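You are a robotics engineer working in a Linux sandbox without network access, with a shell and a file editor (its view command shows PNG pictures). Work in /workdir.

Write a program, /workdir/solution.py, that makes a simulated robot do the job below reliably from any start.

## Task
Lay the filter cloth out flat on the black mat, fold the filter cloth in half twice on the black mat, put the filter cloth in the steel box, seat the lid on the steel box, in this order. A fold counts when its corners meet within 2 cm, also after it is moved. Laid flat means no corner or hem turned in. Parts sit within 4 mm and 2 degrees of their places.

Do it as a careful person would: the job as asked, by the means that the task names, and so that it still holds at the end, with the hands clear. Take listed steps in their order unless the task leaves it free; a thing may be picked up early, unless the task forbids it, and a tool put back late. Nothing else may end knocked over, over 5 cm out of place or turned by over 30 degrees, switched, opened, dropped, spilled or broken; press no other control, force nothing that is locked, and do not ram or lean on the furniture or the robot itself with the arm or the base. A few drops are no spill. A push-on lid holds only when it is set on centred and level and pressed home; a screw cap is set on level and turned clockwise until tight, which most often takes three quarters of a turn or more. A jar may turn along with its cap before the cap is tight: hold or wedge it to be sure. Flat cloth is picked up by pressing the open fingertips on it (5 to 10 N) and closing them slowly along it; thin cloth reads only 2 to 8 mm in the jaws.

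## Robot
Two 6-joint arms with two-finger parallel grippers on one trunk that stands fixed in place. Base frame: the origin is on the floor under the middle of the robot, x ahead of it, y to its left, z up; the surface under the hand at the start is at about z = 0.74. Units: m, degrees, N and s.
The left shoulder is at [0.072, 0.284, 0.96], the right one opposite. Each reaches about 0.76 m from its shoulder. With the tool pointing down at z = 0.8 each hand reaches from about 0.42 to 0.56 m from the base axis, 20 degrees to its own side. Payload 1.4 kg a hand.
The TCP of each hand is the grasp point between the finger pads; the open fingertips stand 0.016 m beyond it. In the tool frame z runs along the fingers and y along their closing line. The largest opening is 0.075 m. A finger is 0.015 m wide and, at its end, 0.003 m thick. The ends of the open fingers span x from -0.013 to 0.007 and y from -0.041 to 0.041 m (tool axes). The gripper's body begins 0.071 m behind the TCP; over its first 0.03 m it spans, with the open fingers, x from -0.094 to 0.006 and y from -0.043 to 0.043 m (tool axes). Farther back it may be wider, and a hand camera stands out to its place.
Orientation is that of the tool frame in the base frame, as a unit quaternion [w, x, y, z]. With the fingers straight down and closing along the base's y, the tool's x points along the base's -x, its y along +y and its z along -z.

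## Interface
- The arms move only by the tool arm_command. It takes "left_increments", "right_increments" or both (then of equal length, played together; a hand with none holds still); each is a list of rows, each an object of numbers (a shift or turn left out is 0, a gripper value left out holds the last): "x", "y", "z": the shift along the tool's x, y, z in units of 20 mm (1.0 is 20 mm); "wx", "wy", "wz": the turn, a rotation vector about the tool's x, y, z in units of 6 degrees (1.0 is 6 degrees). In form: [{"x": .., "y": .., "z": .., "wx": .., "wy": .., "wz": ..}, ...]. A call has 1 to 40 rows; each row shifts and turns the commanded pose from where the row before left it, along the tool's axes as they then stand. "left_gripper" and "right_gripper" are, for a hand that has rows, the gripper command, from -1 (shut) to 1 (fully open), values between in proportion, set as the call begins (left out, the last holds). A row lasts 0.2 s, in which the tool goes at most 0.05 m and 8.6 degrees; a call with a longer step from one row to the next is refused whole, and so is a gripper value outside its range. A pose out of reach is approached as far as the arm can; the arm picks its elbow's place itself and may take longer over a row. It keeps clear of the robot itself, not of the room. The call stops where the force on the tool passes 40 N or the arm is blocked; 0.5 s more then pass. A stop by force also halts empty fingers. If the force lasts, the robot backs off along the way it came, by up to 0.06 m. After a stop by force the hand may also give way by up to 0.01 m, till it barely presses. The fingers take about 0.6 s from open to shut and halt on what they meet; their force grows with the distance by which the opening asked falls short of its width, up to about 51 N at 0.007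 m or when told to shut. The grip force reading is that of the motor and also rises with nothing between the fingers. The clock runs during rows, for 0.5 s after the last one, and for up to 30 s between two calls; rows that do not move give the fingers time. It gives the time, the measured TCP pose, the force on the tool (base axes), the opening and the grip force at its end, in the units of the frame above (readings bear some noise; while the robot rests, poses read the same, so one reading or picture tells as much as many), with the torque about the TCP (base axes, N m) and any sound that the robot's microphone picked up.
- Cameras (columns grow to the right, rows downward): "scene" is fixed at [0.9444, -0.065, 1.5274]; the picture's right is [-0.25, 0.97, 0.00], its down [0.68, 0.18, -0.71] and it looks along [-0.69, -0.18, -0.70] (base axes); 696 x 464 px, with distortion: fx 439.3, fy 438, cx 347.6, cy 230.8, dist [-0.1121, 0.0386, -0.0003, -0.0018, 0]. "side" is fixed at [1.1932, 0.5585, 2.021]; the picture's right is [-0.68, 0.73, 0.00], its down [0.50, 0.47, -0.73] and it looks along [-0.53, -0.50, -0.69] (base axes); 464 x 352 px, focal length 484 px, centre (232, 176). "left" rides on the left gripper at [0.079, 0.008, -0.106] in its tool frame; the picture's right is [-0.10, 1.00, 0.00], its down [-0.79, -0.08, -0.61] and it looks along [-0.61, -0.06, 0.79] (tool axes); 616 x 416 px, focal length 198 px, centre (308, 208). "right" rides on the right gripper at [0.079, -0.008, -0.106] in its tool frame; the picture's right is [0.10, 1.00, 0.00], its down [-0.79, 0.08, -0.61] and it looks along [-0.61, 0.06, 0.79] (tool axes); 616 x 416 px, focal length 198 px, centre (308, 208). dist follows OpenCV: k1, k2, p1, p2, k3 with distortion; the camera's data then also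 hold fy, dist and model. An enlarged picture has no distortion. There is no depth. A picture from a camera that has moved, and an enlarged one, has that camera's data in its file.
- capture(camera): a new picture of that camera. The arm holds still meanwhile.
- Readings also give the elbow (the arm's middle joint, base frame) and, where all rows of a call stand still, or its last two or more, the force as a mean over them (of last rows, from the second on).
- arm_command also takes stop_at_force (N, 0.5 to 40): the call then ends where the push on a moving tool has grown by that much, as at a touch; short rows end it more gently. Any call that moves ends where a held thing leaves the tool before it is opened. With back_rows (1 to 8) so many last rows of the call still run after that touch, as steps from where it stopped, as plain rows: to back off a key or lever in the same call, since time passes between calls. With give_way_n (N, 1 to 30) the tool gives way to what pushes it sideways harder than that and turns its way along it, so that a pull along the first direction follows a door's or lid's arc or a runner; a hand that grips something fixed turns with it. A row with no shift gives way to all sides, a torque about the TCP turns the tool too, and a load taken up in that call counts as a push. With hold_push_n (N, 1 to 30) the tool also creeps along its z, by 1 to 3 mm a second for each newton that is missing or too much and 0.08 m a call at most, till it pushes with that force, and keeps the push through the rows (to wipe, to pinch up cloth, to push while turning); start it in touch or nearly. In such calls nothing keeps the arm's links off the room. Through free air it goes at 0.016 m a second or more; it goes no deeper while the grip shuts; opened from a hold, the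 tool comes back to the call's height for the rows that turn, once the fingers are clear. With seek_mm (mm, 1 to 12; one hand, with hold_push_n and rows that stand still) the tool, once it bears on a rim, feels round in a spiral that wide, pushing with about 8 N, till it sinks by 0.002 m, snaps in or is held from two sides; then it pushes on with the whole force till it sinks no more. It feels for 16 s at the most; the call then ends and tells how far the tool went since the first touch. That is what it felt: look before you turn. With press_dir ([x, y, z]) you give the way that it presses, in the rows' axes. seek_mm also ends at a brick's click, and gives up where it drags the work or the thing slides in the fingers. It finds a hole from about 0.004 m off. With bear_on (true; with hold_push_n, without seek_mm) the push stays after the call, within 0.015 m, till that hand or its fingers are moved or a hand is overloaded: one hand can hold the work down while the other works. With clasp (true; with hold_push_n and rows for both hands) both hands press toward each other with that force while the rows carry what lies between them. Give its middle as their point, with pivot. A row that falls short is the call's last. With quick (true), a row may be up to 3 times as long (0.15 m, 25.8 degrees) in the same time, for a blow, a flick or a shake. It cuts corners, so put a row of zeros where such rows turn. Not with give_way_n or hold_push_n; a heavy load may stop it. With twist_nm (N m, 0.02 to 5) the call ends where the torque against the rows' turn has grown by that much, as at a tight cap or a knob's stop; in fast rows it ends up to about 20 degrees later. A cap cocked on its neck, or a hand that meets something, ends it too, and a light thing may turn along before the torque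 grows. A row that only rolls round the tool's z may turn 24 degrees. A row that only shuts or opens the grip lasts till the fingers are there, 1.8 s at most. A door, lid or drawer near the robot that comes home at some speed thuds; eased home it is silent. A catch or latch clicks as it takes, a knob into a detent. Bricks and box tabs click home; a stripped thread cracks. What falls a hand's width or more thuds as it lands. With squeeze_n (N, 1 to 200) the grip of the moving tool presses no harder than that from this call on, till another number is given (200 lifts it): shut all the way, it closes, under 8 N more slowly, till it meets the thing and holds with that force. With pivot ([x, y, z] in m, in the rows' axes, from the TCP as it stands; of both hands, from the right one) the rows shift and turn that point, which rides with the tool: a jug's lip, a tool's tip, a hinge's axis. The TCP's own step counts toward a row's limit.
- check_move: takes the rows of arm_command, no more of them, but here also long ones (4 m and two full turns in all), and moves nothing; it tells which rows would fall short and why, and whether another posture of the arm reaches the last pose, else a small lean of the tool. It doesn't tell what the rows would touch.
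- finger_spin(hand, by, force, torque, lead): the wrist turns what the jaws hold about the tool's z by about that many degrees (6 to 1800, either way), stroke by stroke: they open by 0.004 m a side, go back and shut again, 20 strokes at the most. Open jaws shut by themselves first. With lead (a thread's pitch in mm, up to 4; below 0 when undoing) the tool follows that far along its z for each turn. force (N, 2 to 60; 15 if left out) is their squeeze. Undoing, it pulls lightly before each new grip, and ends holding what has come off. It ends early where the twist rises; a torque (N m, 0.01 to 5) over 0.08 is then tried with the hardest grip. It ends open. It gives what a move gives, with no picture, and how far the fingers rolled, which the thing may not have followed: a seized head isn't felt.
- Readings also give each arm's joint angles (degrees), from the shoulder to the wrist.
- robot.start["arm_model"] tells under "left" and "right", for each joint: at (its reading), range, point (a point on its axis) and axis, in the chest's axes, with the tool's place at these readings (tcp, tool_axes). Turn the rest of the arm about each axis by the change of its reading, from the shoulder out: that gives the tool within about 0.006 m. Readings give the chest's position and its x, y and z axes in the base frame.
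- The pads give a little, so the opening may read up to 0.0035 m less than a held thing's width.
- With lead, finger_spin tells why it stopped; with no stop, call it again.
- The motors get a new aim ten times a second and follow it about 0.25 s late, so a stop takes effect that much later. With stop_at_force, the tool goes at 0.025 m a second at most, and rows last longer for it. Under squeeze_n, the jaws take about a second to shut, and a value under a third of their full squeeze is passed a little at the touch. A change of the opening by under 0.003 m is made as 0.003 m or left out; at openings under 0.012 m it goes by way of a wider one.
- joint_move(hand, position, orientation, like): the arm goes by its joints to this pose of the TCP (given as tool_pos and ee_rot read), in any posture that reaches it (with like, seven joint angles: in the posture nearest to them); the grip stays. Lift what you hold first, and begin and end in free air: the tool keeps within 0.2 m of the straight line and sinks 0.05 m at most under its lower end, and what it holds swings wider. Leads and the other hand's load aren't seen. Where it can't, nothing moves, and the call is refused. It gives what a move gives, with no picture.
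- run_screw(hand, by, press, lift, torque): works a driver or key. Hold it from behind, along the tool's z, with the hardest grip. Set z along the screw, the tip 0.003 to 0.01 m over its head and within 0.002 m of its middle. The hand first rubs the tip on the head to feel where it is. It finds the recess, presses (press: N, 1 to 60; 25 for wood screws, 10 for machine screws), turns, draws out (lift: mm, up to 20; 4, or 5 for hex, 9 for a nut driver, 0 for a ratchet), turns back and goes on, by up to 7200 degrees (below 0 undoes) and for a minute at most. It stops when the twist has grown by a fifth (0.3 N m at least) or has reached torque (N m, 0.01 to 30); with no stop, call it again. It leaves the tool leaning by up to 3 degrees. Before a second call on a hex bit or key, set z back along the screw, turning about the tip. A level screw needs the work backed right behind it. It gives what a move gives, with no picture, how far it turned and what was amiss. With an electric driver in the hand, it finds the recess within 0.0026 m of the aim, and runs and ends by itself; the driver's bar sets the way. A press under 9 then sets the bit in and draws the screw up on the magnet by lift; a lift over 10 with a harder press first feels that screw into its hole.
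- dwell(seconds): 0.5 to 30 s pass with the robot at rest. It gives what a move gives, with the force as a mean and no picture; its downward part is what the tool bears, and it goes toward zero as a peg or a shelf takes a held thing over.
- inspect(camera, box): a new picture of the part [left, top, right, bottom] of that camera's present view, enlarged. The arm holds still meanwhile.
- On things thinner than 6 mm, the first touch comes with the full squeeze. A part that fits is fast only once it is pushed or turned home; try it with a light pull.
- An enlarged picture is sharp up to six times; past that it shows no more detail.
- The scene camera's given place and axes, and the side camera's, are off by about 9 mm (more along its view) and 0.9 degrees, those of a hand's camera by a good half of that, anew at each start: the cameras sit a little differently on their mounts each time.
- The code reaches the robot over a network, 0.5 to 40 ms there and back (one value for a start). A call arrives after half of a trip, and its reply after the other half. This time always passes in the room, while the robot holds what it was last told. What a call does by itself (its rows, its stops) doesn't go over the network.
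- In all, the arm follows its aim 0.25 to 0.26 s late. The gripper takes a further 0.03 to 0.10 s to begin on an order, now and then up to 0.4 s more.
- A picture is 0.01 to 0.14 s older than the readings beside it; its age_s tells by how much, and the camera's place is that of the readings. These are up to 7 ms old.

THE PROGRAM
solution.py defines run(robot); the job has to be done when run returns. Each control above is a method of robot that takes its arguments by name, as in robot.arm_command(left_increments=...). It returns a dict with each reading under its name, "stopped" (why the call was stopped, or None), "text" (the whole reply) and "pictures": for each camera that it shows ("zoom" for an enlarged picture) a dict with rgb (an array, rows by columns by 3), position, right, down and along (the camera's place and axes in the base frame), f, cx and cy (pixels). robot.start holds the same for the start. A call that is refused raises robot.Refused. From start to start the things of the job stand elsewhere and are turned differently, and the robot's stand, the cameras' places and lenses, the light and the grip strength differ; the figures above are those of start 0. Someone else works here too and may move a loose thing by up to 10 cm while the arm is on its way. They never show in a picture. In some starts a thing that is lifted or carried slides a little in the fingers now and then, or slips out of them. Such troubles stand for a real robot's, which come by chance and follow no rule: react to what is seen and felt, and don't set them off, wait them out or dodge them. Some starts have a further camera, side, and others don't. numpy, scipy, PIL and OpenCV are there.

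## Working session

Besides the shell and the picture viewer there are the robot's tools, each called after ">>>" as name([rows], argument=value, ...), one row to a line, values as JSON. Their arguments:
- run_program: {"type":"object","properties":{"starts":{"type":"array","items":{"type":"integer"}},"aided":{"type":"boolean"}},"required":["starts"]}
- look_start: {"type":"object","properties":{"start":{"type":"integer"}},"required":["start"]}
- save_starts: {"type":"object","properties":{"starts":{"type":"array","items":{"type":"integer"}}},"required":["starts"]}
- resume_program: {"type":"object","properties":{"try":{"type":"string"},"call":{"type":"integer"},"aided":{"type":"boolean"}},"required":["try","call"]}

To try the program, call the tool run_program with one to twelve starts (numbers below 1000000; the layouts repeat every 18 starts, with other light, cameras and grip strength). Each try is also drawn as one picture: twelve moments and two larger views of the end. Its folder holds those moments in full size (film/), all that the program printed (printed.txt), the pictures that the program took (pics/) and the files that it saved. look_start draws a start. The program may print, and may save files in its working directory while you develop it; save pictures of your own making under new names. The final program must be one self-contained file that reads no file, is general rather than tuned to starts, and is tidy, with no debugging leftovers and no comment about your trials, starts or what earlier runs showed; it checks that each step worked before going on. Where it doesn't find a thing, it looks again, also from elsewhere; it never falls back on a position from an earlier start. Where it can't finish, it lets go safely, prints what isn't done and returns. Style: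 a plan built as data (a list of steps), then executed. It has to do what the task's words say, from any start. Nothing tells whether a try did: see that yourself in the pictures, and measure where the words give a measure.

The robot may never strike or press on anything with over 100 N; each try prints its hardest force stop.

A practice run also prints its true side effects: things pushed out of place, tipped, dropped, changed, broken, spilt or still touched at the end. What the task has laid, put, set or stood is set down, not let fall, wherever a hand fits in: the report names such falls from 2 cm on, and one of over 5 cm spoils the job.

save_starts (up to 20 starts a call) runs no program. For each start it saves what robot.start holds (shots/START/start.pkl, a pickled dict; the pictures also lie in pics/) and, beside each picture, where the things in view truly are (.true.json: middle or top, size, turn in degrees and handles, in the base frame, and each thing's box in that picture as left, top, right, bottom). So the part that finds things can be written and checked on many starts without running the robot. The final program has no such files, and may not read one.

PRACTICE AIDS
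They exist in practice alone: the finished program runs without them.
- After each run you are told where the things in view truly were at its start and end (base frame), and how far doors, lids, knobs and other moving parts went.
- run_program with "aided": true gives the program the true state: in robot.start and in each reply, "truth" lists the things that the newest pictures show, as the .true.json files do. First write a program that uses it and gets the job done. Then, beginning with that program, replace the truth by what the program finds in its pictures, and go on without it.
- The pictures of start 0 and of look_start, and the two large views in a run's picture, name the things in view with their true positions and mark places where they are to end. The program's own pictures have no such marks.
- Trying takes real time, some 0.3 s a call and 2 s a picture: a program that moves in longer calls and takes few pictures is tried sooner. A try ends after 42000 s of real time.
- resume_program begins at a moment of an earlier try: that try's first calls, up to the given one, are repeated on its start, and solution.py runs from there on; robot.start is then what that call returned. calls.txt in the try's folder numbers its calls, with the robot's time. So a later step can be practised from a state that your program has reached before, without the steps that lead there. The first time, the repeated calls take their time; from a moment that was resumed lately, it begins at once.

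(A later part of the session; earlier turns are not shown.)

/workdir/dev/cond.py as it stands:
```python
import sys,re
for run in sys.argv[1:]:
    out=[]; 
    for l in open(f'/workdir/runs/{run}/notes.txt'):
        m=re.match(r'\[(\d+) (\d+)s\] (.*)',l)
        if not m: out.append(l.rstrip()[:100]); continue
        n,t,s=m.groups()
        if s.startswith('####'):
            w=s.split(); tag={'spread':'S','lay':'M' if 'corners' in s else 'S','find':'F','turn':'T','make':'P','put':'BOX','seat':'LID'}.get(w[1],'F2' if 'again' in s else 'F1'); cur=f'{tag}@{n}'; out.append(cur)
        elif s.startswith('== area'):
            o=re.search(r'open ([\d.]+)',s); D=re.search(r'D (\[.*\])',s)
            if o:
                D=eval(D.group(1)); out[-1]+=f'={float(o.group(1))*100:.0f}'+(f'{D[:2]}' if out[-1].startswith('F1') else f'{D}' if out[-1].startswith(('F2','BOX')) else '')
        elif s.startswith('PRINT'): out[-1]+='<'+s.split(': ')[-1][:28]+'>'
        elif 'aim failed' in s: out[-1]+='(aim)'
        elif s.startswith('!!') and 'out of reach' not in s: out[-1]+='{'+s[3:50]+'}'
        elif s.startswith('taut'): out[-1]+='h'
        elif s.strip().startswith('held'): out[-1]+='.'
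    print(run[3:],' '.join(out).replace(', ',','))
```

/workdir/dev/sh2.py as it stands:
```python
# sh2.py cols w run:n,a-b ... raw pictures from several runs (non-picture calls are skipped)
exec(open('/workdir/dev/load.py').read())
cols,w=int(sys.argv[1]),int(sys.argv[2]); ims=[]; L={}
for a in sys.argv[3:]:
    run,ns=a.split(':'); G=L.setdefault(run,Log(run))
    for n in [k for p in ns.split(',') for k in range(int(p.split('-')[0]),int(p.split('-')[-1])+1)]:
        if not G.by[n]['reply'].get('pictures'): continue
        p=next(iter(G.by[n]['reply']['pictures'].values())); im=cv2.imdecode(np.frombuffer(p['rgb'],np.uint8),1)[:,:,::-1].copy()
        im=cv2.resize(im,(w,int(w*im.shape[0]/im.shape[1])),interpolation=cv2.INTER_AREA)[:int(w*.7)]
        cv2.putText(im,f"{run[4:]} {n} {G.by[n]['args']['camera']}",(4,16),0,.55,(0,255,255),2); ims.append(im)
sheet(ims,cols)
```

```bash
cd /workdir; python3 dev/an60.py $(ls runs|grep -E '^03[4-9]') 2>/dev/null | grep -E '^##|LEFT|F2  == area|BOX == area' | cut -c1-120 | awk '/^##/{printf "\n%s %s %s %s |",$2,$(NF-6),$(NF-5),$(NF-4); for(i=1;i<=NF;i++) if($i ~ /^nb/) printf " %s hem %s|",$i,$(i+2); next} /LEFT/{if($4=="True") printf " LEFT"; next} {printf " %s:%s/%s",$3,$(NF-2),$NF}' | sed 's/ [^|]*|/ /' | cut -c1-120
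```

```text
034_start37  nbS hem 1| F2:19/19 BOX:18/11
034_start38  nbS hem 1| F2:191/189 BOX:196/193 BOX:189/187 BOX:214/214
034_start40  nbS hem 1|
034_start40  nbW hem 1|
034_start41  nbW hem -1| F2:167/167 BOX:155/155 BOX:164/164 BOX:285/285
034_start45  nbW hem -1| F2:323/323 F2:321/321 F2:321/321 F2:321/321 F2:321/321 F2:321/321 F2:321/321 F2:321/321 F2:321/
034_start48  nbW hem -1| F2:31/31 BOX:29/29
034_start49  nbS hem -1| F2:19/18 BOX:26/26
034_start50  nbW hem 1|
034_start51  nbW hem 1|
034_start51  nbS hem 1|
034_start53  nbS hem 1| F2:18/16 BOX:15/14
035_start55  nbS hem -1| F2:29/25 BOX:27/17
035_start56  nbS hem 1| F2:15/14 LEFT BOX:34/34
035_start56  nbS hem 1|
035_start57  nbS hem 1| F2:23/23 LEFT BOX:30/30
035_start61  nbS hem -1| F2:24/21 BOX:21/18
035_start62  nbS hem -1| F2:23/21 BOX:28/28
035_start66  nbS hem 1| F2:32/30 BOX:28/26
035_start68  nbS hem 1| F2:24/21 BOX:25/24
035_start71  nbS hem -1| F2:23/19 LEFT BOX:36/35
036_start73  nbS hem 1| F2:318/317
036_start73  nbW hem -1|
036_start75  nbS hem 1|
036_start76  nbS hem 1| F2:16/16 BOX:18/18
036_start80  nbS hem -1| F2:20/18 LEFT BOX:44/44
036_start84  nbS hem -1| F2:18/17 BOX:28/28
036_start85  nbS hem -1|
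036_start88  nbS hem 1| F2:21/21 BOX:20/18
037_start100  nbS hem -1| F2:329/329 F2:329/329 F2:28/26 BOX:45/43
037_start102  nbS hem -1| F2:17/13 BOX:14/11
037_start103  nbW hem 1| F2:18/17 BOX:31/26
037_start107  nbS hem -1| F2:30/30 BOX:41/40
037_start116  nbW hem 1| F2:17/15 BOX:25/21
037_start95  nbS hem 1| F2:32/29 BOX:27/27
037_start97  nbS hem -1| F2:22/22
037_start98  nbW hem 1| F2:15/13 BOX:18/17
038_start111  nbW hem 1| F2:26/26 BOX:32/23
038_start112  nbS hem 1| F2:27/20 LEFT BOX:31/30
038_start113  nbW hem -1| F2:18/18 BOX:18/16
038_start115  nbW hem -1| F2:13/13 BOX:13/8
038_start117  nbS hem -1| F2:41/40
038_start120  nbW hem -1| F2:16/7 BOX:29/17
038_start122  nbW hem 1| F2:17/11 BOX:19/17
038_start124  nbS hem 1| F2:36/35
039_start127  nbW hem 1| F2:19/11 BOX:16/13
039_start128  nbW hem 1| F2:20/20 BOX:20/19
039_start129  nbW hem 1| F2:25/18 BOX:42/42
039_start130  nbW hem 1| F2:15/12 LEFT BOX:39/38
039_start130  nbW hem 1|
039_start131  nbW hem -1| F2:10/10 BOX:13/12
039_start132  nbW hem -1| LEFT F2:314/314
039_start132  nbW hem -1| F2:31/31
039_start134  nbW hem 1| F2:10/4 LEFT BOX:30/30
039_start135  nbW hem -1| F2:17/14 BOX:14/10
039_start137  nbW hem -1| F2:17/14 BOX:19/18
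039_start139  nbW hem -1| F2:17/17 BOX:36/35
039_start140  nbW hem -1| F2:8/7 BOX:22/21
039_start142  nbW hem 1| F2:14/13 BOX:18/15
```

```bash
cd /workdir; python3 dev/sh2.py 4 440 039_start127:365-371 039_start129:409-415 039_start131:211-217 039_start139:297-303 2>&1 | tail -3
```

```text
(no output)
```

View /workdir/dev/t.png

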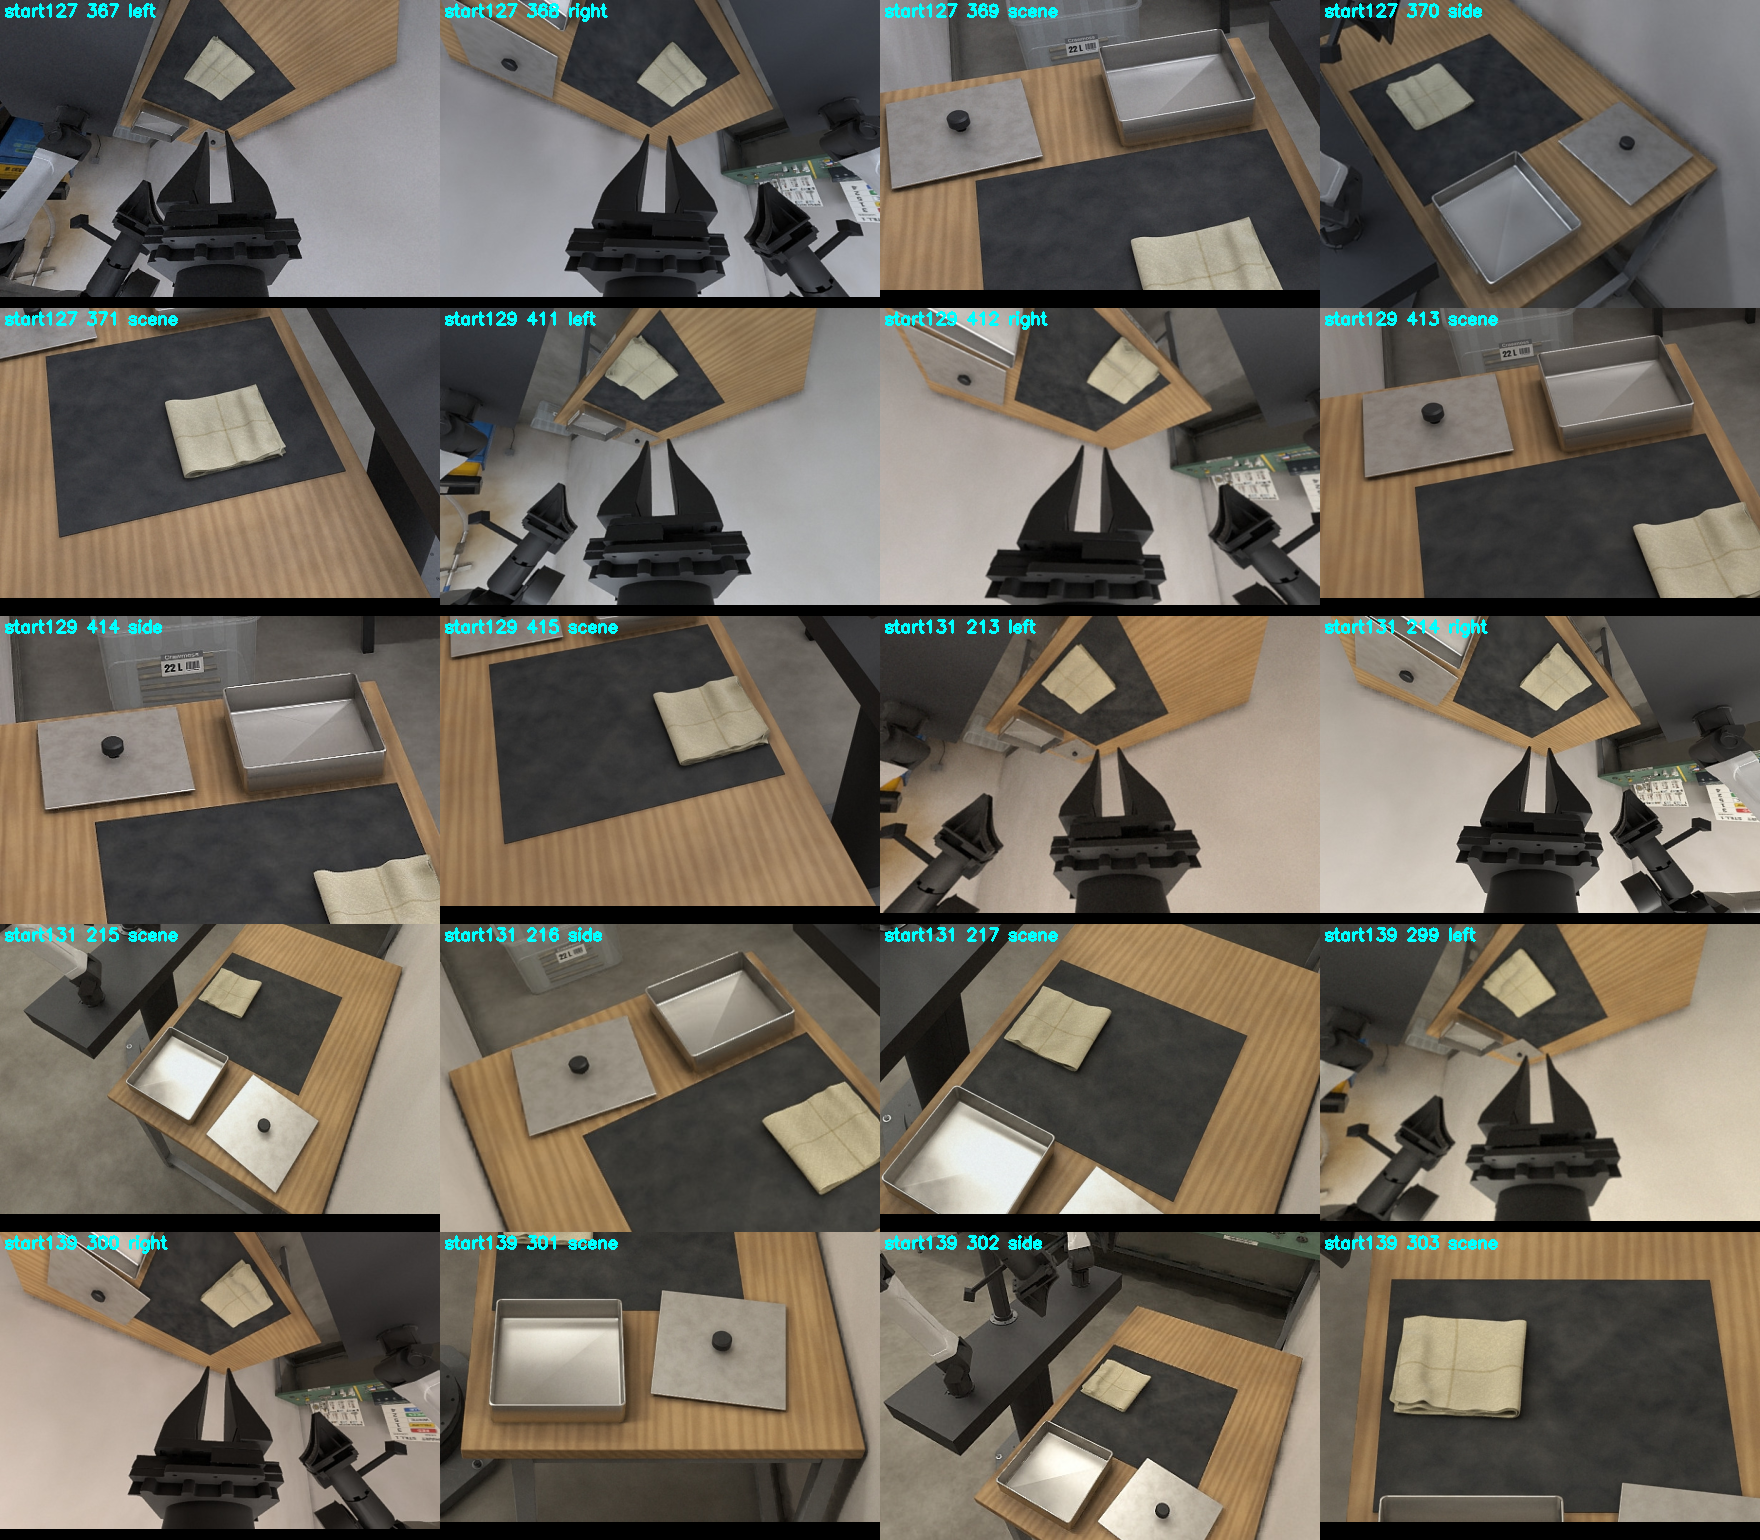

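```bash
cd /workdir; grep -n '!!' runs/039_*/notes.txt | cut -c1-230; python3 dev/cond.py 039_start132 | cut -c1-200 | head -90
```

```text
runs/039_start127/notes.txt:26:[86 108s] !! left hand out of reach, approached as far as the arm can: row 1 (row 1: the arm would meet the robot's body; short by 0.011 m and 
runs/039_start127/notes.txt:27:[87 109s] !! left hand out of reach, approached as far as the arm can: row 1 (row 1: the arm would meet the robot's body; short by 0.01 m and 1
runs/039_start127/notes.txt:28:[88 110s] !! left hand out of reach, approached as far as the arm can: row 1 (row 1: the arm would meet the robot's body; short by 0.014 m and 
runs/039_start127/notes.txt:29:[89 110s] !! left hand out of reach, approached as far as the arm can: row 1 (row 1: the arm would meet the robot's body; short by 0.014 m and 
runs/039_start127/notes.txt:30:[90 111s] !! left hand out of reach, approached as far as the arm can: row 3 (row 3: the arm would meet the robot's body; short by 0.007 m and 
runs/039_start127/notes.txt:51:[144 175s] !! right hand out of reach, approached as far as the arm can: row 1 (row 1: the arm can't take that pose from this posture; short by 
runs/039_start130/notes.txt:125:[337 421s] !! right hand out of reach, approached as far as the arm can: row 1 (row 1: the arm can't take that pose from this posture; short by 
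runs/039_start130/notes.txt:192:[515 622s] !! right hand out of reach, approached as far as the arm can: row 1 (row 1: the arm can't take that pose from this posture; short by 
runs/039_start130/notes.txt:239:[643 729s] !! right hand out of reach, approached as far as the arm can: row 1 (row 1: the arm can't take that pose from this posture; short by 
runs/039_start132/notes.txt:115:[320 342s] !! stopped in row 3 (right hand): the held thing left the tool; the commanded pose is now the measured one
runs/039_start132/notes.txt:142:[380 411s] !! stopped in row 1 (left hand): the force on the tool passed its limit at 40 N (the readings are from after the stop); the commanded
runs/039_start134/notes.txt:29:[99 133s] !! left hand out of reach, approached as far as the arm can: row 22 (row 22: the arm would meet the robot's body; short by 0.003 m an
runs/039_start134/notes.txt:152:[404 481s] !! left hand out of reach, approached as far as the arm can: row 1 (row 1: the arm can't take that pose from this posture; short by 0
runs/039_start137/notes.txt:25:[93 122s] !! left hand out of reach, approached as far as the arm can: row 1 (row 1: the arm can't take that pose from this posture; short by 0
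runs/039_start137/notes.txt:52:[163 209s] !! left hand out of reach, approached as far as the arm can: row 1 (row 1: the arm can't take that pose from this posture; short by 0
runs/039_start139/notes.txt:62:[184 225s] !! left hand out of reach, approached as far as the arm can: row 14 (row 14: the arm would meet the robot's body; short by 0.006 m an
runs/039_start142/notes.txt:73:[216 217s] !! stopped in row 3 (right hand): the force on the tool passed its limit at 40 N (the readings are from after the stop); the commande
_start132 F@12=29 P@26<the lid is not in the hand>=29 P@45=29 S@68.=37 S@89..h=53 S@117..h=98 M@161.=99 T@198..h=100 M@244.=100 F1@281{stopped in row 3 (right hand): the held thing l}=51[11,21] F2@370
```

```bash
cd /workdir; cat src/j_lid.py; cat dev/an92.py
```

```text
# ---------------------------------------------------------------- the lid

LID_WEIGHT = 4.0
KNOB_BITE = 0.012
KNOB_WIDTHS = (0.024, 0.036)
CARRY_HEIGHT = LID_ON_BOX + 0.028
SEATING_SHY = 0.0035
NUDGE = 0.008
FINGER_FRONT = 0.006


def overhead_pose(hand, square, ahead):
    """A pose from which the hand's camera looks down on the square, so far ahead of its middle."""
    way = hand.outward(square.middle)
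    facing = way + np.pi / 2 + wrap(square.yaw - way, np.pi / 2)
    axes = grip_axes(facing, rad(20), facing - rad(120))
    camera = at(square.middle + ahead * direction(facing), square.height + 0.39)
    return hand.reach(camera + axes @ (TCP_TO_TIP - hand.survey.mount[hand.name][0]), axes)


def knob_joints(hand, lid, axes, back=0.0, rise=0.0):
    return hand.joints(at(lid.middle, lid.height + KNOB_MIDDLE + rise) + (KNOB_BITE - back) * axes[:, 2], axes)


def knob_axes(hand, lid, goals):
    """The most upright axes with which the hand holds the knob both here and at the goals."""
    for elbow, intrusion in ((ELBOW_SPARE + rad(5), 0.0), (ELBOW_SPARE, 0.0), (0.0, 0.0), (0.0, 0.006), (0.0, 0.012)):
        for tilt in rad(np.arange(0, 53, 2)):
            for swing in rad([0, 15, -15, 30, -30]):
                axes = grip_axes(hand.outward(lid.middle) + swing, tilt)
                poses = (knob_joints(hand, place, about_z(wrap(place.yaw - lid.yaw, np.pi / 2)) @ axes, rise=rise)
                         for place in [lid] + goals for rise in (0.004, CARRY_HEIGHT - place.height))
                if all(q[2] > elbow and hand.can_take(q, intrusion) for q in poses):
                    return axes
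    raise Failed('the lid is out of reach')


class Carried:
    """The lid in a hand, as it was last seen."""

    def __init__(self, hand, lid):
        self.hand = hand
        self.fix(lid)

    def fix(self, lid):
        tip, axes = self.hand.pose()
        level = turn(np.r_[left_of(lid.slope), 0])
        self.lid = lid
        self.offset, self.axes = level @ (tip - at(lid.middle, lid.height)), level @ axes

    def joints(self, xy, height, yaw):
        turned = about_z(wrap(yaw - self.lid.yaw, np.pi / 2))
        return self.hand.joints(at(xy, height) + turned @ self.offset, turned @ self.axes)

    def expected(self):
        """Where the lid is now, if it has not slid."""
        tip, axes = self.hand.pose()
        turned = axes @ self.axes.T
        middle = tip - turned @ self.offset
        return Square(middle, self.lid.yaw + heading(turned[:, 0]), LID_HALF, middle[2] - MAT_Z, -turned[:2, 2])

    def held(self):
        return KNOB_WIDTHS[0] < self.hand.width < KNOB_WIDTHS[1]

    def move(self, rig, stops, speed, **extras):
        went = rig.line({self.hand: [self.joints(*stop) for stop in stops]}, speed, **extras)
        if not went or not self.held():
            raise Failed('the lid met something' if self.held() else 'the lid is not in the hand')

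    def look(self, views):
        """Learn from these pictures how the lid has slid in the hand."""
        lid = self.expected()
        near = 2.0 * (norm(SEARCH_GRID.xy - lid.middle, axis=-1) < 0.025)
        seen = fit_lid(views, lid) or fit_lid(views, search_square(
            views, LID_HALF, lid.height, lid.yaw + rad(np.arange(-15, 16, 3)), near)[0])
        stage_lid('carried', lid, seen)
        self.fix(seen or lid)
        return self.expected()

    def set_down(self, rig, place):
        """Carry the lid to this place on the table, lower it and let it go."""
        now = self.expected()
        self.move(rig, [(now.middle, CARRY_HEIGHT, now.yaw), (place.middle, CARRY_HEIGHT, place.yaw),
                        (place.middle, LID_ON_TABLE + 0.015, place.yaw)], 0.12)
        self.move(rig, [(place.middle, LID_ON_TABLE, place.yaw)], 0.03)
        leave_knob(rig)


def take_lid(job, goals):
    """Grip the knob and lift the lid clear of the box's rim."""
    rig, hand, lid = job.rig, job.rig.right, job.lid
    for name in ('lid', 'knob', 'box') if lid.height > BOX_RIM - 0.01 else ('lid', 'knob'):
        rig.obstacles.pop(name, None)
    axes, rise = knob_axes(hand, lid, goals), 0.0 if lid.half else 0.004
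    note('knob tilt', round(np.degrees(np.arccos(-axes[2, 2]))))
    rig.travel({hand: knob_joints(hand, lid, axes, 0.05, 0.03), rig.left: watch_pose(rig.left, goals[0].middle)},
               openings={hand: 0.065})
    if lid.half:
        views = rig.close_views([rig.left], [at(lid.middle, lid.height)], 0.17) + [rig.glance(hand)]
        lid = fit_lid(views, lid)
        stage_lid('before grip', job.lid, lid)
        if lid is None:
            job.lid = find_lid(views, job.box) or job.lid
            raise Failed('the lid is no longer where it was')
    if not rig.line({hand: [knob_joints(hand, lid, axes, back, rise + 0.1 * back) for back in (0.03, 0)]}, speed=0.07):
        raise Failed('the fingers met the lid')
    rig.settle([hand], 0.002)
    rig.grip({hand: 0.0}, rows=4, squeeze_n=200)
    closing = unit(axes[:2, 1])
    middle = lid.middle + ((hand.tip[:2] - lid.middle) @ closing) * closing
    job.carried = carried = Carried(hand, Square(middle, lid.yaw, LID_HALF, lid.height))
    carried.move(rig, [(middle, lid.height + 0.002, lid.yaw)], 0.05)
    hand.burden = LID_WEIGHT
    carried.move(rig, [(middle, lid.height + 0.015, lid.yaw), (middle, CARRY_HEIGHT + 6 * rise, lid.yaw)], 0.1)
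    return carried


def draw_back(rig, hand):
    tip, axes = hand.pose()
    rig.line({hand: [hand.reach(tip - 0.035 * axes[:, 2] + 0.03 * UP, axes, hand.q)]}, speed=0.12)


def leave_knob(rig):
    hand = rig.right
    hand.burden = 0.0
    rig.play({hand: [hand.q]})
    rig.grip({hand: 0.06}, rows=3)
    draw_back(rig, hand)


def parking_place(job):
    """A place on the table behind the box, clear of the mat."""
    behind = max(job.box.corners()[:, 0].max() + LID_HALF + 0.03, np.clip(job.lid.middle[0], 0.135, 0.18))
    return Square((behind, -0.34), 0.0, LID_HALF, LID_ON_TABLE)


def lid_aside(job):
    site = Square(job.site.middle, heading(job.site.ahead), CLOTH_SIDE / 2)
    corners = job.lid.corners()
    return site.outside(np.linspace(corners, np.roll(corners, 1, 0), 20)).min() > 0.022


def park_lid(job):
    place = parking_place(job)
    take_lid(job, [place]).set_down(job.rig, place)


def bring_over_box(job, carried, beside):
    """Measure the box with the lid held beside it, and carry the lid over it; again if the box moves meanwhile."""
    rig, last = job.rig, None
    for _ in range(3):
        carried.move(rig, [(beside.middle, CARRY_HEIGHT, beside.yaw)], 0.15)
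        views = rig.close_views([rig.left], [at(job.box.middle, BOX_RIM), at(beside.middle, BOX_RIM)], 0.19)
        lid = carried.look(views)
        box = fit_box(hide(views, lid), job.box) or find_box(views, lid)
        stage_box('beside', box)
        if box is None:
            break
        job.box = box
        carried.move(rig, [(box.middle, CARRY_HEIGHT, box.yaw)], 0.12)
        views = rig.close_views([rig.left], [at(box.middle, BOX_RIM)], 0.15)
        under = fit_box(hide(views, carried.look(views)), box)
        stage_box('under lid', under)
        if any(other and norm(other.middle - box.middle) < most for other, most in ((under, 0.012), (last, 0.003))):
            return box
        last = box
    raise Failed('the box is not where it was')


def nudge(rig, hand, way, length):
    """Move the fingertips so far this level way, pushing harder where they fall short."""
    push, end = np.r_[way, 0], hand.tip + length * np.r_[way, 0]
    goal = hand.shifted(hand.q, end)
    for force in (1, 2, 3, 4.5):
        rig.line({hand: [goal]}, speed=0.025, loads={hand: hand.bearing(force * push)})
        note('   nudged', force, np.array([(end - hand.tip) @ push, (end - hand.tip) @ np.r_[left_of(way), 0], end[2] - hand.tip[2]]))
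        if (end - hand.tip) @ push < 0.002:
            break


def seat_lid(job):
    """Set the lid down a little short of its place, and nudge it sideways and then ahead, so that its lip drops in."""
    rig, hand, box = job.rig, job.rig.right, job.box
    beside = Square(box.middle + [0.19, 0], box.yaw, LID_HALF, CARRY_HEIGHT)
    carried = take_lid(job, [Square(box.middle, box.yaw, LID_HALF, LID_ON_BOX), beside])
    box = bring_over_box(job, carried, beside)
    facing = heading(-hand.pose()[1][:, 0])
    ahead = direction(facing + wrap(box.yaw - facing, np.pi / 2))
    aside = left_of(ahead) * (-1) ** job.tries[seat_lid]
    aim = box.middle - SEATING_SHY * (ahead + aside)
    carried.move(rig, [(aim, LID_ON_BOX + 0.013, box.yaw)], 0.05, rows=3)
    rig.settle([hand], 0.0012, 3)
    carried.move(rig, [(aim, LID_ON_BOX + 0.003, box.yaw)], 0.02)
    hand.burden = 0.0
    rig.play({hand: [hand.q]})
    stage_lid('unloaded', carried.expected(), None, aim)
    (tip, axes), knob, play = hand.pose(), carried.expected().middle, 0.005
    rig.grip({hand: 2 * (KNOB_RADIUS + play)}, rows=3)
    stage_lid('let go', carried.expected(), None, aim)
    nudge(rig, hand, aside, play + NUDGE)
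    stage_lid('nudged aside', carried.expected(), None, aim)
    knob = at(knob + max((hand.tip - tip)[:2] @ aside - play, 0) * aside, LID_ON_BOX + KNOB_MIDDLE + 0.002)
    behind = knob - (KNOB_RADIUS + FINGER_FRONT + 0.012) * np.r_[ahead, 0]
    ready = hand.reach(behind, axes, hand.q)
    rig.line({hand: [ready]}, speed=0.06, openings={hand: 0.06})
    rig.grip({hand: 0.013}, rows=2)
    stage_lid('behind', carried.expected(), None, aim)
    nudge(rig, hand, ahead, (behind - hand.tip)[:2] @ ahead + 0.012 + NUDGE)
    stage_lid('nudged ahead', carried.expected(), None, aim)
    rig.line({hand: [ready]}, speed=0.08)
    draw_back(rig, hand)


def seated(job):
    """Whether the lid lies level on the rim, and no part of the rim shows beside it from above."""
    rig, lid = job.rig, job.lid
    if not lid.half or lid.height < BOX_RIM or norm(lid.middle - job.box.middle) > 0.03:
        return False
    above = []
    for ahead in (-0.01, 0.06):
        rig.travel({rig.right: overhead_pose(rig.right, lid, ahead)})
        above.append(rig.zoom(rig.look('right'), [at(lid.middle, lid.height)], 0.14))
    lid = fit_lid(rig.close_views([rig.left], [at(lid.middle, lid.height)], 0.14) + above, lid)
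    stage_lid('END', job.lid, lid)
    return (lid is not None and lid.height < LID_ON_BOX + 0.0018 and norm(lid.slope) < rad(0.85)
            and not any([rim_shows(view, lid) for view in above]))
exec(open('/workdir/dev/load.py').read())
G=Log(sys.argv[1])
for n in range(int(sys.argv[2]),int(sys.argv[3])+1):
    e=G.by[n]; r=e['reply']
    if e['name'] in('capture','inspect'): continue
    rig=G.rig(n)
    print(n,e['name'],{k:(len(v) if isinstance(v,list) else v) for k,v in e['args'].items()},'t',r['time_s'],(r.get('stopped') or '')[:60])
    for h in rig.hands:
        if h.name+'_increments' in e['args']: print('    ',h.name,'tip',(h.tip-[0,0,MAT_Z]).round(3),'q',np.degrees(h.q).round(),'F',r[h.name+'_wrist_force'],'w',h.width,'crowd %.3f'%h.crowding(h.q).max(),'gap %.3f'%gap_between(rig.left.balls(),rig.right.balls()))
    if r.get('stopped'): print(r['text'][:700])
```

```bash
cd /workdir; python3 dev/an92.py 039_start132 376 382 | cut -c1-260; sed -n '108,118p;136,150p' runs/039_start132/notes.txt | cut -c1-250; python3 dev/an92.py 039_start142 213 217 | cut -c1-260;  sed -n '66,76p' runs/039_start142/notes.txt | cut -c1-250
```

```text
376 arm_command {'left_increments': 6, 'right_increments': 6} t 406.2 
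     left tip [0.212 0.094 0.037] q [-15.  69.  40.  41. -14. -23.] F [1.0, -0.4, 2.5] w 0.0402 crowd 0.000 gap 0.055
     right tip [ 0.206 -0.034  0.024] q [24. 73. 39. 28. 16. 16.] F [-8.5, -4.3, 1.4] w 0.0402 crowd 0.000 gap 0.055
377 arm_command {'left_increments': 3, 'right_increments': 3} t 407.4 
     left tip [0.211 0.091 0.018] q [-15.  70.  40.  39. -14. -23.] F [-1.0, 1.4, 2.3] w 0.0402 crowd 0.000 gap 0.049
     right tip [ 0.206 -0.032  0.008] q [24. 74. 41. 25. 17. 16.] F [1.8, 0.9, 1.6] w 0.0402 crowd 0.000 gap 0.049
378 arm_command {'left_increments': 6, 'right_increments': 6} t 409.2 
     left tip [ 0.196  0.097 -0.001] q [-15.  72.  41.  41. -14. -22.] F [4.7, -1.5, 6.6] w 0.0402 crowd 0.000 gap 0.058
     right tip [ 0.206 -0.037  0.003] q [24. 75. 41. 25. 16. 16.] F [-8.1, -3.2, 6.8] w 0.0402 crowd 0.000 gap 0.058
379 arm_command {'left_increments': 4} t 410.5 
     left tip [0.22  0.086 0.032] q [-15.  76.  27.  47. -14. -23.] F [-31.3, 7.6, 6.4] w 0.0398 crowd 0.000 gap 0.054
380 arm_command {'left_increments': 3} t 411.2 stopped in row 1 (left hand): the force on the tool passed i
     left tip [0.226 0.085 0.045] q [-15.  72.  31.  44. -14. -23.] F [-25.6, 6.5, 4.2] w 0.0398 crowd 0.000 gap 0.056
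time_s: 411.2
left_tool_pos: [0.6508, 0.1134, 0.8195]
left_ee_rot: [0.286, 0.347, 0.888, -0.1]
left_wrist_force: [-25.6, 6.5, 4.2]
left_torque: [0.23, 0.14, 0.08]
left_grip_width: 0.0398
left_finger_force: 0.1
left_joint angles: [15.3, 72.5, 0.0, 30.6, 44.3, 75.7, -23.1]
left_elbow: [0.3222, 0.2279, 1.0401]
right_tool_pos: [0.6298, -0.0071, 0.7706]
right_ee_rot: [0.324, -0.359, 0.86, 0.161]
right_wrist_force: [-1.4, 0.2, 2.1]
right_torque: [-0.03, 0.1, 0.0]
right_grip_width: 0.0402
right_finger_force: 0.5
right_joint angles: [23.9, 74.5, 0.0, 40.9, 25.0, 73.3, -15.4]
right_elbow: [0.3109, -0.189, 1.0309]
left joints allow a turn about the tool's z of: [90.0, -20.0]
chest position: [-0.0003, 
381 arm_command {'left_increments': 13} t 414.4 
     left tip [ 0.198  0.095 -0.002] q [-15.  77.  30.  48. -15. -22.] F [0.5, -0.1, 11.1] w 0.0398 crowd 0.000 gap 0.056
[309 325s]    line r [3, -5]
[312 328s]  miss [-1, -1]
[313 328s]    line r [0, -2]
[316 332s]  miss [0, -1]
[317 332s]    line r [-2, 1]
[317 332s] press r [-121.   23.] in 93 face 3 tilt 6 z0 off 0,1 F12 step 0.0 |
[319 340s]   swept w0 lag 2 z-0.5
[320 342s] !! stopped in row 3 (right hand): the held thing left the tool; the commanded pose is now the measured one
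[328 351s]  miss [-4, -2]
[329 351s]    line r [0, -2]
[332 355s]  miss [-1, -4]
[370 396s] shape [164, 334] fill 1.019
[370 396s] shape [164, 334] fill 2.038
[370 396s] shape [164, 334] fill 1.019
[370 396s] #### fold the cloth in half again 1
[370 396s] fold plan 2.722 [-94, 95] [-107, -25]
[378 409s]  miss [4, -14] [-2, 6]
[380 411s] !! stopped in row 1 (left hand): the force on the tool passed its limit at 40 N (the readings are from after the stop); the commanded
[381 414s]  miss [5, -11]
[381 414s] press l [213. 107.] in -133 face -43 tilt 28 z-2 off 5,-11 F11 step 2.4 | press r [213. -47.] in 137 face 47 tilt 40 z6 off -1,4 F1 step 2.4 |
[385 418s]   swept w27 lag 3 z-2.2 w0 lag 0 z32.6
[389 420s]    held Scoop l sw0 op40 st2.4 ld8 sl0.85 | w27 z5 pinch 31 tool [[-88, -67, 58], [-85, -83, 51]]
[390 420s]    held Scoop r sw0 op40 st2.4 ld8 sl0.85 | w0 z78 pinch 34 tool [[79, -28, 6], [74, -35, 21]]
[393 424s] anchor right True
[399 433s]  miss [0, 5]
[399 433s] press r [216. -43.] in 137 face 47 tilt 42 z3 off -0,5 F8 step 3.4 |
213 arm_command {'left_increments': 3, 'right_increments': 3} t 215.6 
     left tip [0.1   0.172 0.013] q [-14.  75.  36.  42. -20. -21.] F [0.2, 0.2, -2.7] w 0.0019 crowd 0.000 gap 0.199
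     right tip [ 0.11  -0.1    0.019] q [ 9. 72. 39. 43. 16. 17.] F [-12.0, -2.1, 1.7] w 0.0019 crowd 0.000 gap 0.199
216 arm_command {'left_increments': 16, 'right_increments': 16} t 216.8 stopped in row 3 (right hand): the force on the tool passed 
     left tip [0.11  0.169 0.041] q [-14.  71.  40.  39. -20. -21.] F [-10.0, 2.0, 1.4] w 0.0019 crowd 0.000 gap 0.202
     right tip [ 0.103 -0.102  0.009] q [ 9. 70. 44. 40. 16. 17.] F [-10.7, -1.7, 0.1] w 0.0019 crowd 0.000 gap 0.202
time_s: 216.8
left_tool_pos: [0.6351, 0.1094, 0.7923]
left_ee_rot: [0.269, 0.334, 0.89, -0.154]
left_wrist_force: [-10.0, 2.0, 1.4]
left_torque: [0.0, -0.06, -0.02]
left_grip_width: 0.0019
left_finger_force: 29.9
left_joint angles: [14.3, 71.0, 0.0, 39.7, 38.8, 69.7, -21.2]
left_elbow: [0.321, 0.233, 1.0462]
right_tool_pos: [0.6288, -0.1758, 0.7683]
right_ee_rot: [0.229, -0.251, 0.933, 0.118]
right_wrist_force: [-10.7, -1.7, 0.1]
right_torque: [0.0, -0.09, 0.01]
right_grip_width: 0.0019
right_finger_force: 31.5
right_joint angles: [9.1, 70.4, 0.0, 44.4, 39.6, 74.2, -17.4]
right_elbow: [0.3251, -0.2569, 1.0489]
left joints allow a turn about the tool's z of: [90.0, -140.0]
right joints allow 
217 arm_command {'left_increments': 7} t 218.8 
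     left tip [0.048 0.138 0.007] q [-25.  79.  26.  58.  -1. -18.] F [-7.1, 4.6, 2.9] w 0.0019 crowd 0.000 gap 0.134
[199 193s] #### turn the cloth the right way 1
[205 207s]  miss [0, -4] [5, 7]
[208 211s]  miss [-1, -1]
[208 211s] press l [111. 194.] in -133 face -43 tilt 34 z4 off 0,-3 F8 step 1.3 | press r [ 120. -130.] in 121 face 31 tilt 28 z2 off -1,-1 F11 step 1.3 |
[212 214s]   swept w19 lag 6 z4.3 w19 lag 0 z4.1
[214 216s]    held Scoop l sw0 op34 st1.3 ld0 sl0.85 | w19 z13 pinch 22 tool [[5, 4, -3]]
[215 216s]    held Scoop r sw-15 op34 st1.3 ld0 sl0.85 | w19 z19 pinch 28 tool [[2, -2, -11]]
[216 217s] !! stopped in row 3 (right hand): the force on the tool passed its limit at 40 N (the readings are from after the stop); the commande
[216 217s] PRINT turn the cloth the right way: a corner was lost on the way
[220 223s] anchor left True
[229 230s] == area 0.1001 open 0.950 top 0.765 [[89, 187, 7], [111, -115, 14], [-199, -132, 9], [-199, 188, 7]] D [288, 303, 311, 320, 430, 434]
```

```bash
cd /workdir; for r in 135 142 129 127; do echo == $r; sed -n '/seat the lid/,$p' runs/039_start$r/notes.txt | grep -E 'knob tilt|nudged|behind|END|let go' | cut -c1-150 | head -42; done
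```

```text
== 135
[270 319s] knob tilt 50
[299 344s]    let go | true-box [-5.  4.] 0.0d z6.0 tilt 2 | thought [-2.8 -3.1] -0.2d z-2.6 sl[0.2 0.3] | aim [-5, 2] box [-100, -317]
[300 346s]    nudged 1 [0, 0, 1]
[301 346s]    nudged aside | true-box [-5. -2.] 0.0d z3.0 tilt 2 | thought [-3.  -9.8] -2.3d z-0.7 sl[0.  0.2] | aim [-5, 2] box [-100, -317]
[304 348s]    behind | true-box [-5. -2.] 0.0d z3.0 tilt 2 | thought [-54.6  -4.8] 0.1d z-1.5 sl[-0.6  0.2] | aim [-5, 2] box [-100, -317]
[305 350s]    nudged 1 [-5, -2, -5]
[306 350s]    nudged ahead | true-box [-2. -2.] 0.0d z3.0 tilt 2 | thought [-27.5  -3. ] -0.3d z3.4 sl[1.3 0.4] | aim [-5, 2] box [-100, -317]
[323 364s]    END | true-box [-2. -2.] 0.0d z3.0 tilt 2 | thought [-0.1 -0.6] -0.2d z0.3 sl[-1.6 -0.1] | seen [ 0.  -0.4] -0.2d z0.3 sl[-1.5 -0.2]
[323 364s] knob tilt 24
[353 390s]    let go | true-box [-10.  -1.] 0.0d z0.0 tilt 0 | thought [-0.8 -3.6] -0.0d z0.5 sl[-0.6 -0.1] | aim [-5, -5] box [-100, -317]
[354 391s]    nudged 1 [3, 0, 0]
[355 392s]    nudged 2 [2, 1, 0]
[356 392s]    nudged aside | true-box [-11.   2.] 0.0d z0.0 tilt 0 | thought [0.9 3.6] 1.6d z0.8 sl[-0.5  0.2] | aim [-5, -6] box [-100, -316]
[359 395s]    behind | true-box [-11.   2.] 0.0d z0.0 tilt 0 | thought [-44.1  -8.1] -0.5d z5.6 sl[-1.2 -0.2] | aim [-5, -6] box [-100, -316]
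[360 397s]    nudged 1 [-5, 2, -5]
[361 397s]    nudged ahead | true-box [-10.   2.] 0.0d z0.0 tilt 0 | thought [-15.1 -10.4] -1.0d z10.4 sl[ 1.7 -0.1] | aim [-5, -6] box [-100, -316]
[378 409s]    END | true-box [-10.   2.] 0.0d z0.0 tilt 0 | thought [ 0.2 -1. ] -0.1d z0.2 sl[ 0.  -0.1] | seen [ 0.4 -1.3] -0.1d z0.3 sl[-0. -0.]
[378 409s] knob tilt 24
[407 434s]    let go | true-box [-4.  5.] 0.0d z6.0 tilt 2 | thought [-4.2 -2.5] 0.0d z-5.8 sl[-0.6 -0. ] | aim [-4, 2] box [-101, -316]
[408 435s]    nudged 1 [-1, -1, 0]
[409 435s]    nudged aside | true-box [-4. -1.] 0.0d z3.0 tilt 2 | thought [ -3.7 -10.3] -2.2d z-2.8 sl[-0.5 -0.3] | aim [-4, 2] box [-101, -316]
[412 438s]    behind | true-box [-4. -1.] 0.0d z3.0 tilt 2 | thought [-47.7  -8. ] 0.4d z4.6 sl[-0.6  0.1] | aim [-4, 2] box [-101, -316]
[413 440s]    nudged 1 [-6, -1, -6]
[414 440s]    nudged ahead | true-box [-1. -1.] 0.0d z3.0 tilt 2 | thought [-20.5  -6.5] 0.5d z9.7 sl[2.4 0.2] | aim [-4, 2] box [-101, -316]
[431 451s]    END | true-box [-1. -1.] 0.0d z3.0 tilt 2 | thought [-0.7 -0.9] -0.1d z0.4 sl[-1.6 -0.1] | seen [-0.6 -1. ] -0.1d z0.3 sl[-1.5 -0.2]
[431 451s] knob tilt 24
[462 478s]    let go | true-box [-5. -2.] 0.0d z6.0 tilt 2 | thought [-5.2 -3.4] 0.1d z-6.9 sl[-1.  -0.1] | aim [-5, -5] box [-101, -316]
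[463 480s]    nudged 1 [2, 1, -1]
[464 481s]    nudged 2 [2, 0, 0]
[465 481s]    nudged aside | true-box [-5.  1.] 0.0d z3.0 tilt 2 | thought [-5.   3.8] 1.8d z-3.4 sl[-0.9  0.5] | aim [-5, -6] box [-101, -315]
[468 484s]    behind | true-box [-5.  1.] 0.0d z3.0 tilt 2 | thought [-48.   -5.8] -0.2d z8.0 sl[-1.6 -0.1] | aim [-5, -6] box [-101, -315]
[469 486s]    nudged 1 [-4, 2, -4]
[470 486s]    nudged ahead | true-box [-3.  1.] 0.0d z3.0 tilt 2 | thought [-19.2  -7.8] -0.8d z11.7 sl[1.4 0. ] | aim [-5, -6] box [-101, -315]
[487 498s]    END | true-box [-3.  1.] 0.0d z3.0 tilt 2 | thought [ 0.3 -1.1] -0.1d z0.1 sl[-1.6 -0. ] | seen [-0.2 -1.1] -0.1d z0.3 sl[-1.6 -0.1]
[487 498s] knob tilt 24
[518 524s]    let go | true-box [-6.  3.] 0.0d z6.0 tilt 2 | thought [-2. -2.] 0.3d z-3.1 sl[-0.1 -0.1] | aim [-4, 2] box [-101, -315]
[519 525s]    nudged 1 [-1, 0, 0]
[520 525s]    nudged aside | true-box [-6. -2.] 0.0d z3.0 tilt 2 | thought [ -1.7 -10.7] -1.4d z-0.4 sl[-0.1 -0.3] | aim [-4, 2] box [-101, -315]
[523 528s]    behind | true-box [-6. -2.] 0.0d z3.0 tilt 2 | thought [-43.5  -8.9] 0.2d z6.2 sl[-0.3 -0. ] | aim [-4, 2] box [-101, -315]
[524 530s]    nudged 1 [-8, -1, -7]
[525 530s]    nudged ahead | true-box [-6. -2.] 0.0d z3.0 tilt 2 | thought [-15.1  -7.8] 0.4d z13.1 sl[2.8 0.2] | aim [-4, 2] box [-101, -315]
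[542 542s]    END | true-box [-6. -2.] 0.0d z3.0 tilt 2 | thought [-0.6 -0.7] -0.1d z0.9 sl[-1.4  0.1] | seen [-0.7 -0. ] -0.1d z0.6 sl[-1.5 -0.3]
== 142
[400 421s] knob tilt 42
[431 449s]    let go | true-box [-4.  2.] 0.0d z6.0 tilt 2 | thought [-0.7  0.6] 0.2d z-1.1 sl[ 0.1 -0.2] | aim [-3, 2] box [-100, -317]
[432 451s]    nudged 1 [1, 1, 2]
[433 451s]    nudged aside | true-box [-5. -2.] 0.0d z3.0 tilt 2 | thought [-0.7 -7.2] -1.9d z0.0 sl[-0.1 -0.7] | aim [-3, 2] box [-100, -317]
[436 454s]    behind | true-box [-5. -2.] 0.0d z3.0 tilt 2 | thought [-43.3   2.7] 0.3d z5.5 sl[-0.6 -0.7] | aim [-3, 2] box [-100, -317]
[437 455s]    nudged 1 [-6, -3, -7]
[438 455s]    nudged ahead | true-box [-2. -2.] 0.0d z3.0 tilt 2 | thought [-19.4   5.3] 1.7d z11.7 sl[ 1.1 -0.7] | aim [-3, 2] box [-100, -317]
[455 470s]    END | true-box [-2. -2.] 0.0d z3.0 tilt 2 | thought [ 0.4 -0.8] -0.0d z0.9 sl[-1.3 -0.2] | seen [ 0.1 -0.3] 0.0d z0.7 sl[-1.5 -0.2]
[455 470s] knob tilt 24
[485 497s]    let go | true-box [-5. -4.] 0.0d z6.0 tilt 2 | thought [-0.7 -1.5] 0.1d z-1.1 sl[-0.5 -0.5] | aim [-3, -4] box [-100, -318]
[486 499s]    nudged 1 [-1, -3, 3]
[487 499s]    nudged aside | true-box [-4.  1.] 0.0d z3.0 tilt 2 | thought [-5.2  7.4] 2.2d z-1.0 sl[-1.3 -0.2] | aim [-3, -4] box [-100, -318]
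[490 502s]    behind | true-box [-4.  1.] 0.0d z3.0 tilt 2 | thought [-47.9   7.5] -0.2d z4.2 sl[-2.  -0.2] | aim [-3, -4] box [-100, -318]
[491 504s]    nudged 1 [-1, 0, -2]
[492 504s]    nudged ahead | true-box [-1.  1.] 0.0d z3.0 tilt 2 | thought [-23.1   7.3] 0.8d z5.7 sl[-0.4 -0.8] | aim [-3, -4] box [-100, -318]
[509 516s]    END | true-box [-1.  1.] 0.0d z3.0 tilt 2 | thought [-0.2 -0.5] -0.3d z0.5 sl[-1.6 -0.3] | seen [-0.2 -0.1] -0.3d z0.7 sl[-1.6 -0.2]
[509 516s] knob tilt 24
[540 544s]    let go | true-box [-5.  2.] 0.0d z6.0 tilt 2 | thought [-0.6 -0.2] -0.3d z-0.3 sl[-0.1 -0.2] | aim [-4, 2] box [-100, -317]
[541 545s]    nudged 1 [1, 2, 4]
[542 545s]    nudged aside | true-box [-5. -1.] 0.0d z3.0 tilt 2 | thought [-2.3 -7.9] -1.5d z-1.0 sl[-0.7 -0.9] | aim [-4, 3] box [-100, -318]
[545 548s]    behind | true-box [-5. -1.] 0.0d z3.0 tilt 2 | thought [-42.2   1. ] 0.1d z5.7 sl[-2.4 -0.1] | aim [-4, 3] box [-100, -318]
[546 550s]    nudged 1 [0, -3, -1]
[547 550s]    nudged ahead | true-box [-2. -1.] 0.0d z3.0 tilt 2 | thought [-17.4   4.5] 1.7d z7.0 sl[-0.6  0.1] | aim [-4, 3] box [-100, -318]
[564 562s]    END | true-box [-2. -1.] 0.0d z3.0 tilt 2 | thought [ 0.4 -1.2] -0.2d z0.7 sl[-1.4 -0.3] | seen [ 0.1 -0.8] -0.1d z0.7 sl[-1.7 -0.2]
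[564 562s] knob tilt 24
[595 590s]    let go | true-box [-3. -4.] 0.0d z6.0 tilt 2 | thought [-1.1 -0.9] -0.0d z-0.7 sl[-0.1 -0.3] | aim [-3, -4] box [-101, -318]
[596 592s]    nudged 1 [-2, -4, 4]
[597 592s]    nudged aside | true-box [-3.  1.] 0.0d z3.0 tilt 2 | thought [-5.6  8.7] 1.6d z-1.3 sl[-1.2  0.3] | aim [-3, -4] box [-101, -318]
[600 595s]    behind | true-box [-3.  1.] 0.0d z3.0 tilt 2 | thought [-45.4   7.5] -0.7d z6.2 sl[-1.7 -0.2] | aim [-3, -4] box [-101, -318]
[601 596s]    nudged 1 [-3, 1, -3]
[602 596s]    nudged ahead | true-box [1. 1.] 0.0d z0.0 tilt 0 | thought [-21.5   6.7] 0.2d z11.9 sl[ 0.2 -0.8] | aim [-3, -4] box [-101, -318]
[619 608s]    END | true-box [1. 1.] 0.0d z0.0 tilt 0 | thought [ 0.3 -0.6] -0.2d z0.3 sl[ 0.2 -0.5] | seen [ 0.3 -0.3] -0.2d z0.6 sl[-0.  -0.2]
== 129
[444 520s] knob tilt 48
[475 546s]    let go | true-box [-2.  8.] 0.0d z0.0 tilt 0 | thought [-1.8 -5.2] -0.6d z-1.8 sl[-0.3  0.3] | aim [-1, 2] box [-102, -317]
[476 548s]    nudged 1 [2, -2, 0]
[477 549s]    nudged 2 [0, -2, -1]
[478 549s]    nudged aside | true-box [-1.  7.] 0.0d z0.0 tilt 0 | thought [  0. -15.] -2.2d z-0.7 sl[0.2 0.2] | aim [0, 4] box [-103, -319]
[481 552s]    behind | true-box [-1.  7.] 0.0d z0.0 tilt 0 | thought [-49.6  -9.9] -0.2d z1.1 sl[-1.3  0.6] | aim [2, 5] box [-105, -320]
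[482 554s]    nudged 1 [-5, 4, -6]
[483 554s]    nudged ahead | true-box [1. 8.] 0.0d z0.0 tilt 0 | thought [-24.8 -14. ] 0.2d z7.2 sl[0.7 0.2] | aim [-2, 6] box [-101, -321]
[500 568s]    END | true-box [1. 8.] 0.0d z0.0 tilt 0 | thought [ 0.8 -0.1] 0.2d z0.8 sl[ 0.5 -0.5] | seen [ 0.8 -0.6] -0.1d z0.8 sl[ 0.2 -0.4]
[500 568s] knob tilt 26
[529 594s]    let go | true-box [-1. -5.] 0.0d z3.0 tilt 2 | thought [-1.2 -3.8] -0.2d z-0.0 sl[ 0.3 -1. ] | aim [-3, -5] box [-101, -321]
[530 595s]    nudged 1 [-1, -1, 2]
[531 595s]    nudged aside | true-box [-1.  0.] 0.0d z0.0 tilt 0 | thought [-2.1  5. ] 1.8d z1.0 sl[-0.1 -0.1] | aim [-3, -5] box [-101, -321]
[534 598s]    behind | true-box [-1.  0.] 0.0d z0.0 tilt 0 | thought [-43.7  -1.1] 0.2d z7.4 sl[ 0.1 -1. ] | aim [-3, -5] box [-101, -321]
[535 600s]    nudged 1 [-4, 3, -5]
[536 600s]    nudged ahead | true-box [2. 0.] 0.0d z0.0 tilt 0 | thought [-20.6  -4.9] 0.6d z11.6 sl[ 2.5 -1.6] | aim [-3, -5] box [-101, -321]
[553 612s]    END | true-box [2. 0.] 0.0d z0.0 tilt 0 | thought [-0.  -1.8] -0.0d z0.0 sl[ 0.4 -0.2] | seen [ 0.3 -0.9] -0.1d z0.8 sl[ 0.  -0.2]
== 127
[400 428s] knob tilt 34
[428 453s]    let go | true-box [0. 2.] 0.0d z3.0 tilt 2 | thought [-0.8 -1.6] -0.2d z1.2 sl[ 1.  -0.2] | aim [-4, 2] box [-100, -317]
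[429 454s]    nudged 1 [2, 3, 3]
[430 454s]    nudged aside | true-box [ 0. -2.] 0.0d z0.0 tilt 0 | thought [-3.7 -8.4] -2.1d z1.0 sl[ 0.3 -0.4] | aim [-4, 2] box [-100, -317]
[433 457s]    behind | true-box [ 0. -2.] 0.0d z0.0 tilt 0 | thought [-52.8   1.7] -0.1d z-2.2 sl[-9.7  1.7] | aim [-4, 2] box [-100, -317]
[434 459s]    nudged 1 [4, 0, 4]
[435 460s]    nudged 2 [0, -3, 2]
[436 460s]    nudged ahead | true-box [ 2. -1.] 0.0d z0.0 tilt 0 | thought [-31.    4.2] 2.6d z-4.5 sl[-8.9  1.7] | aim [-5, 3] box [-99, -318]
[453 474s]    END | true-box [ 2. -1.] 0.0d z0.0 tilt 0 | thought [-0.1 -1.5] -0.1d z0.4 sl[0.1 0.5] | seen [ 0.5 -0.6] 0.0d z-0.0 sl[ 0.  -0.1]
```

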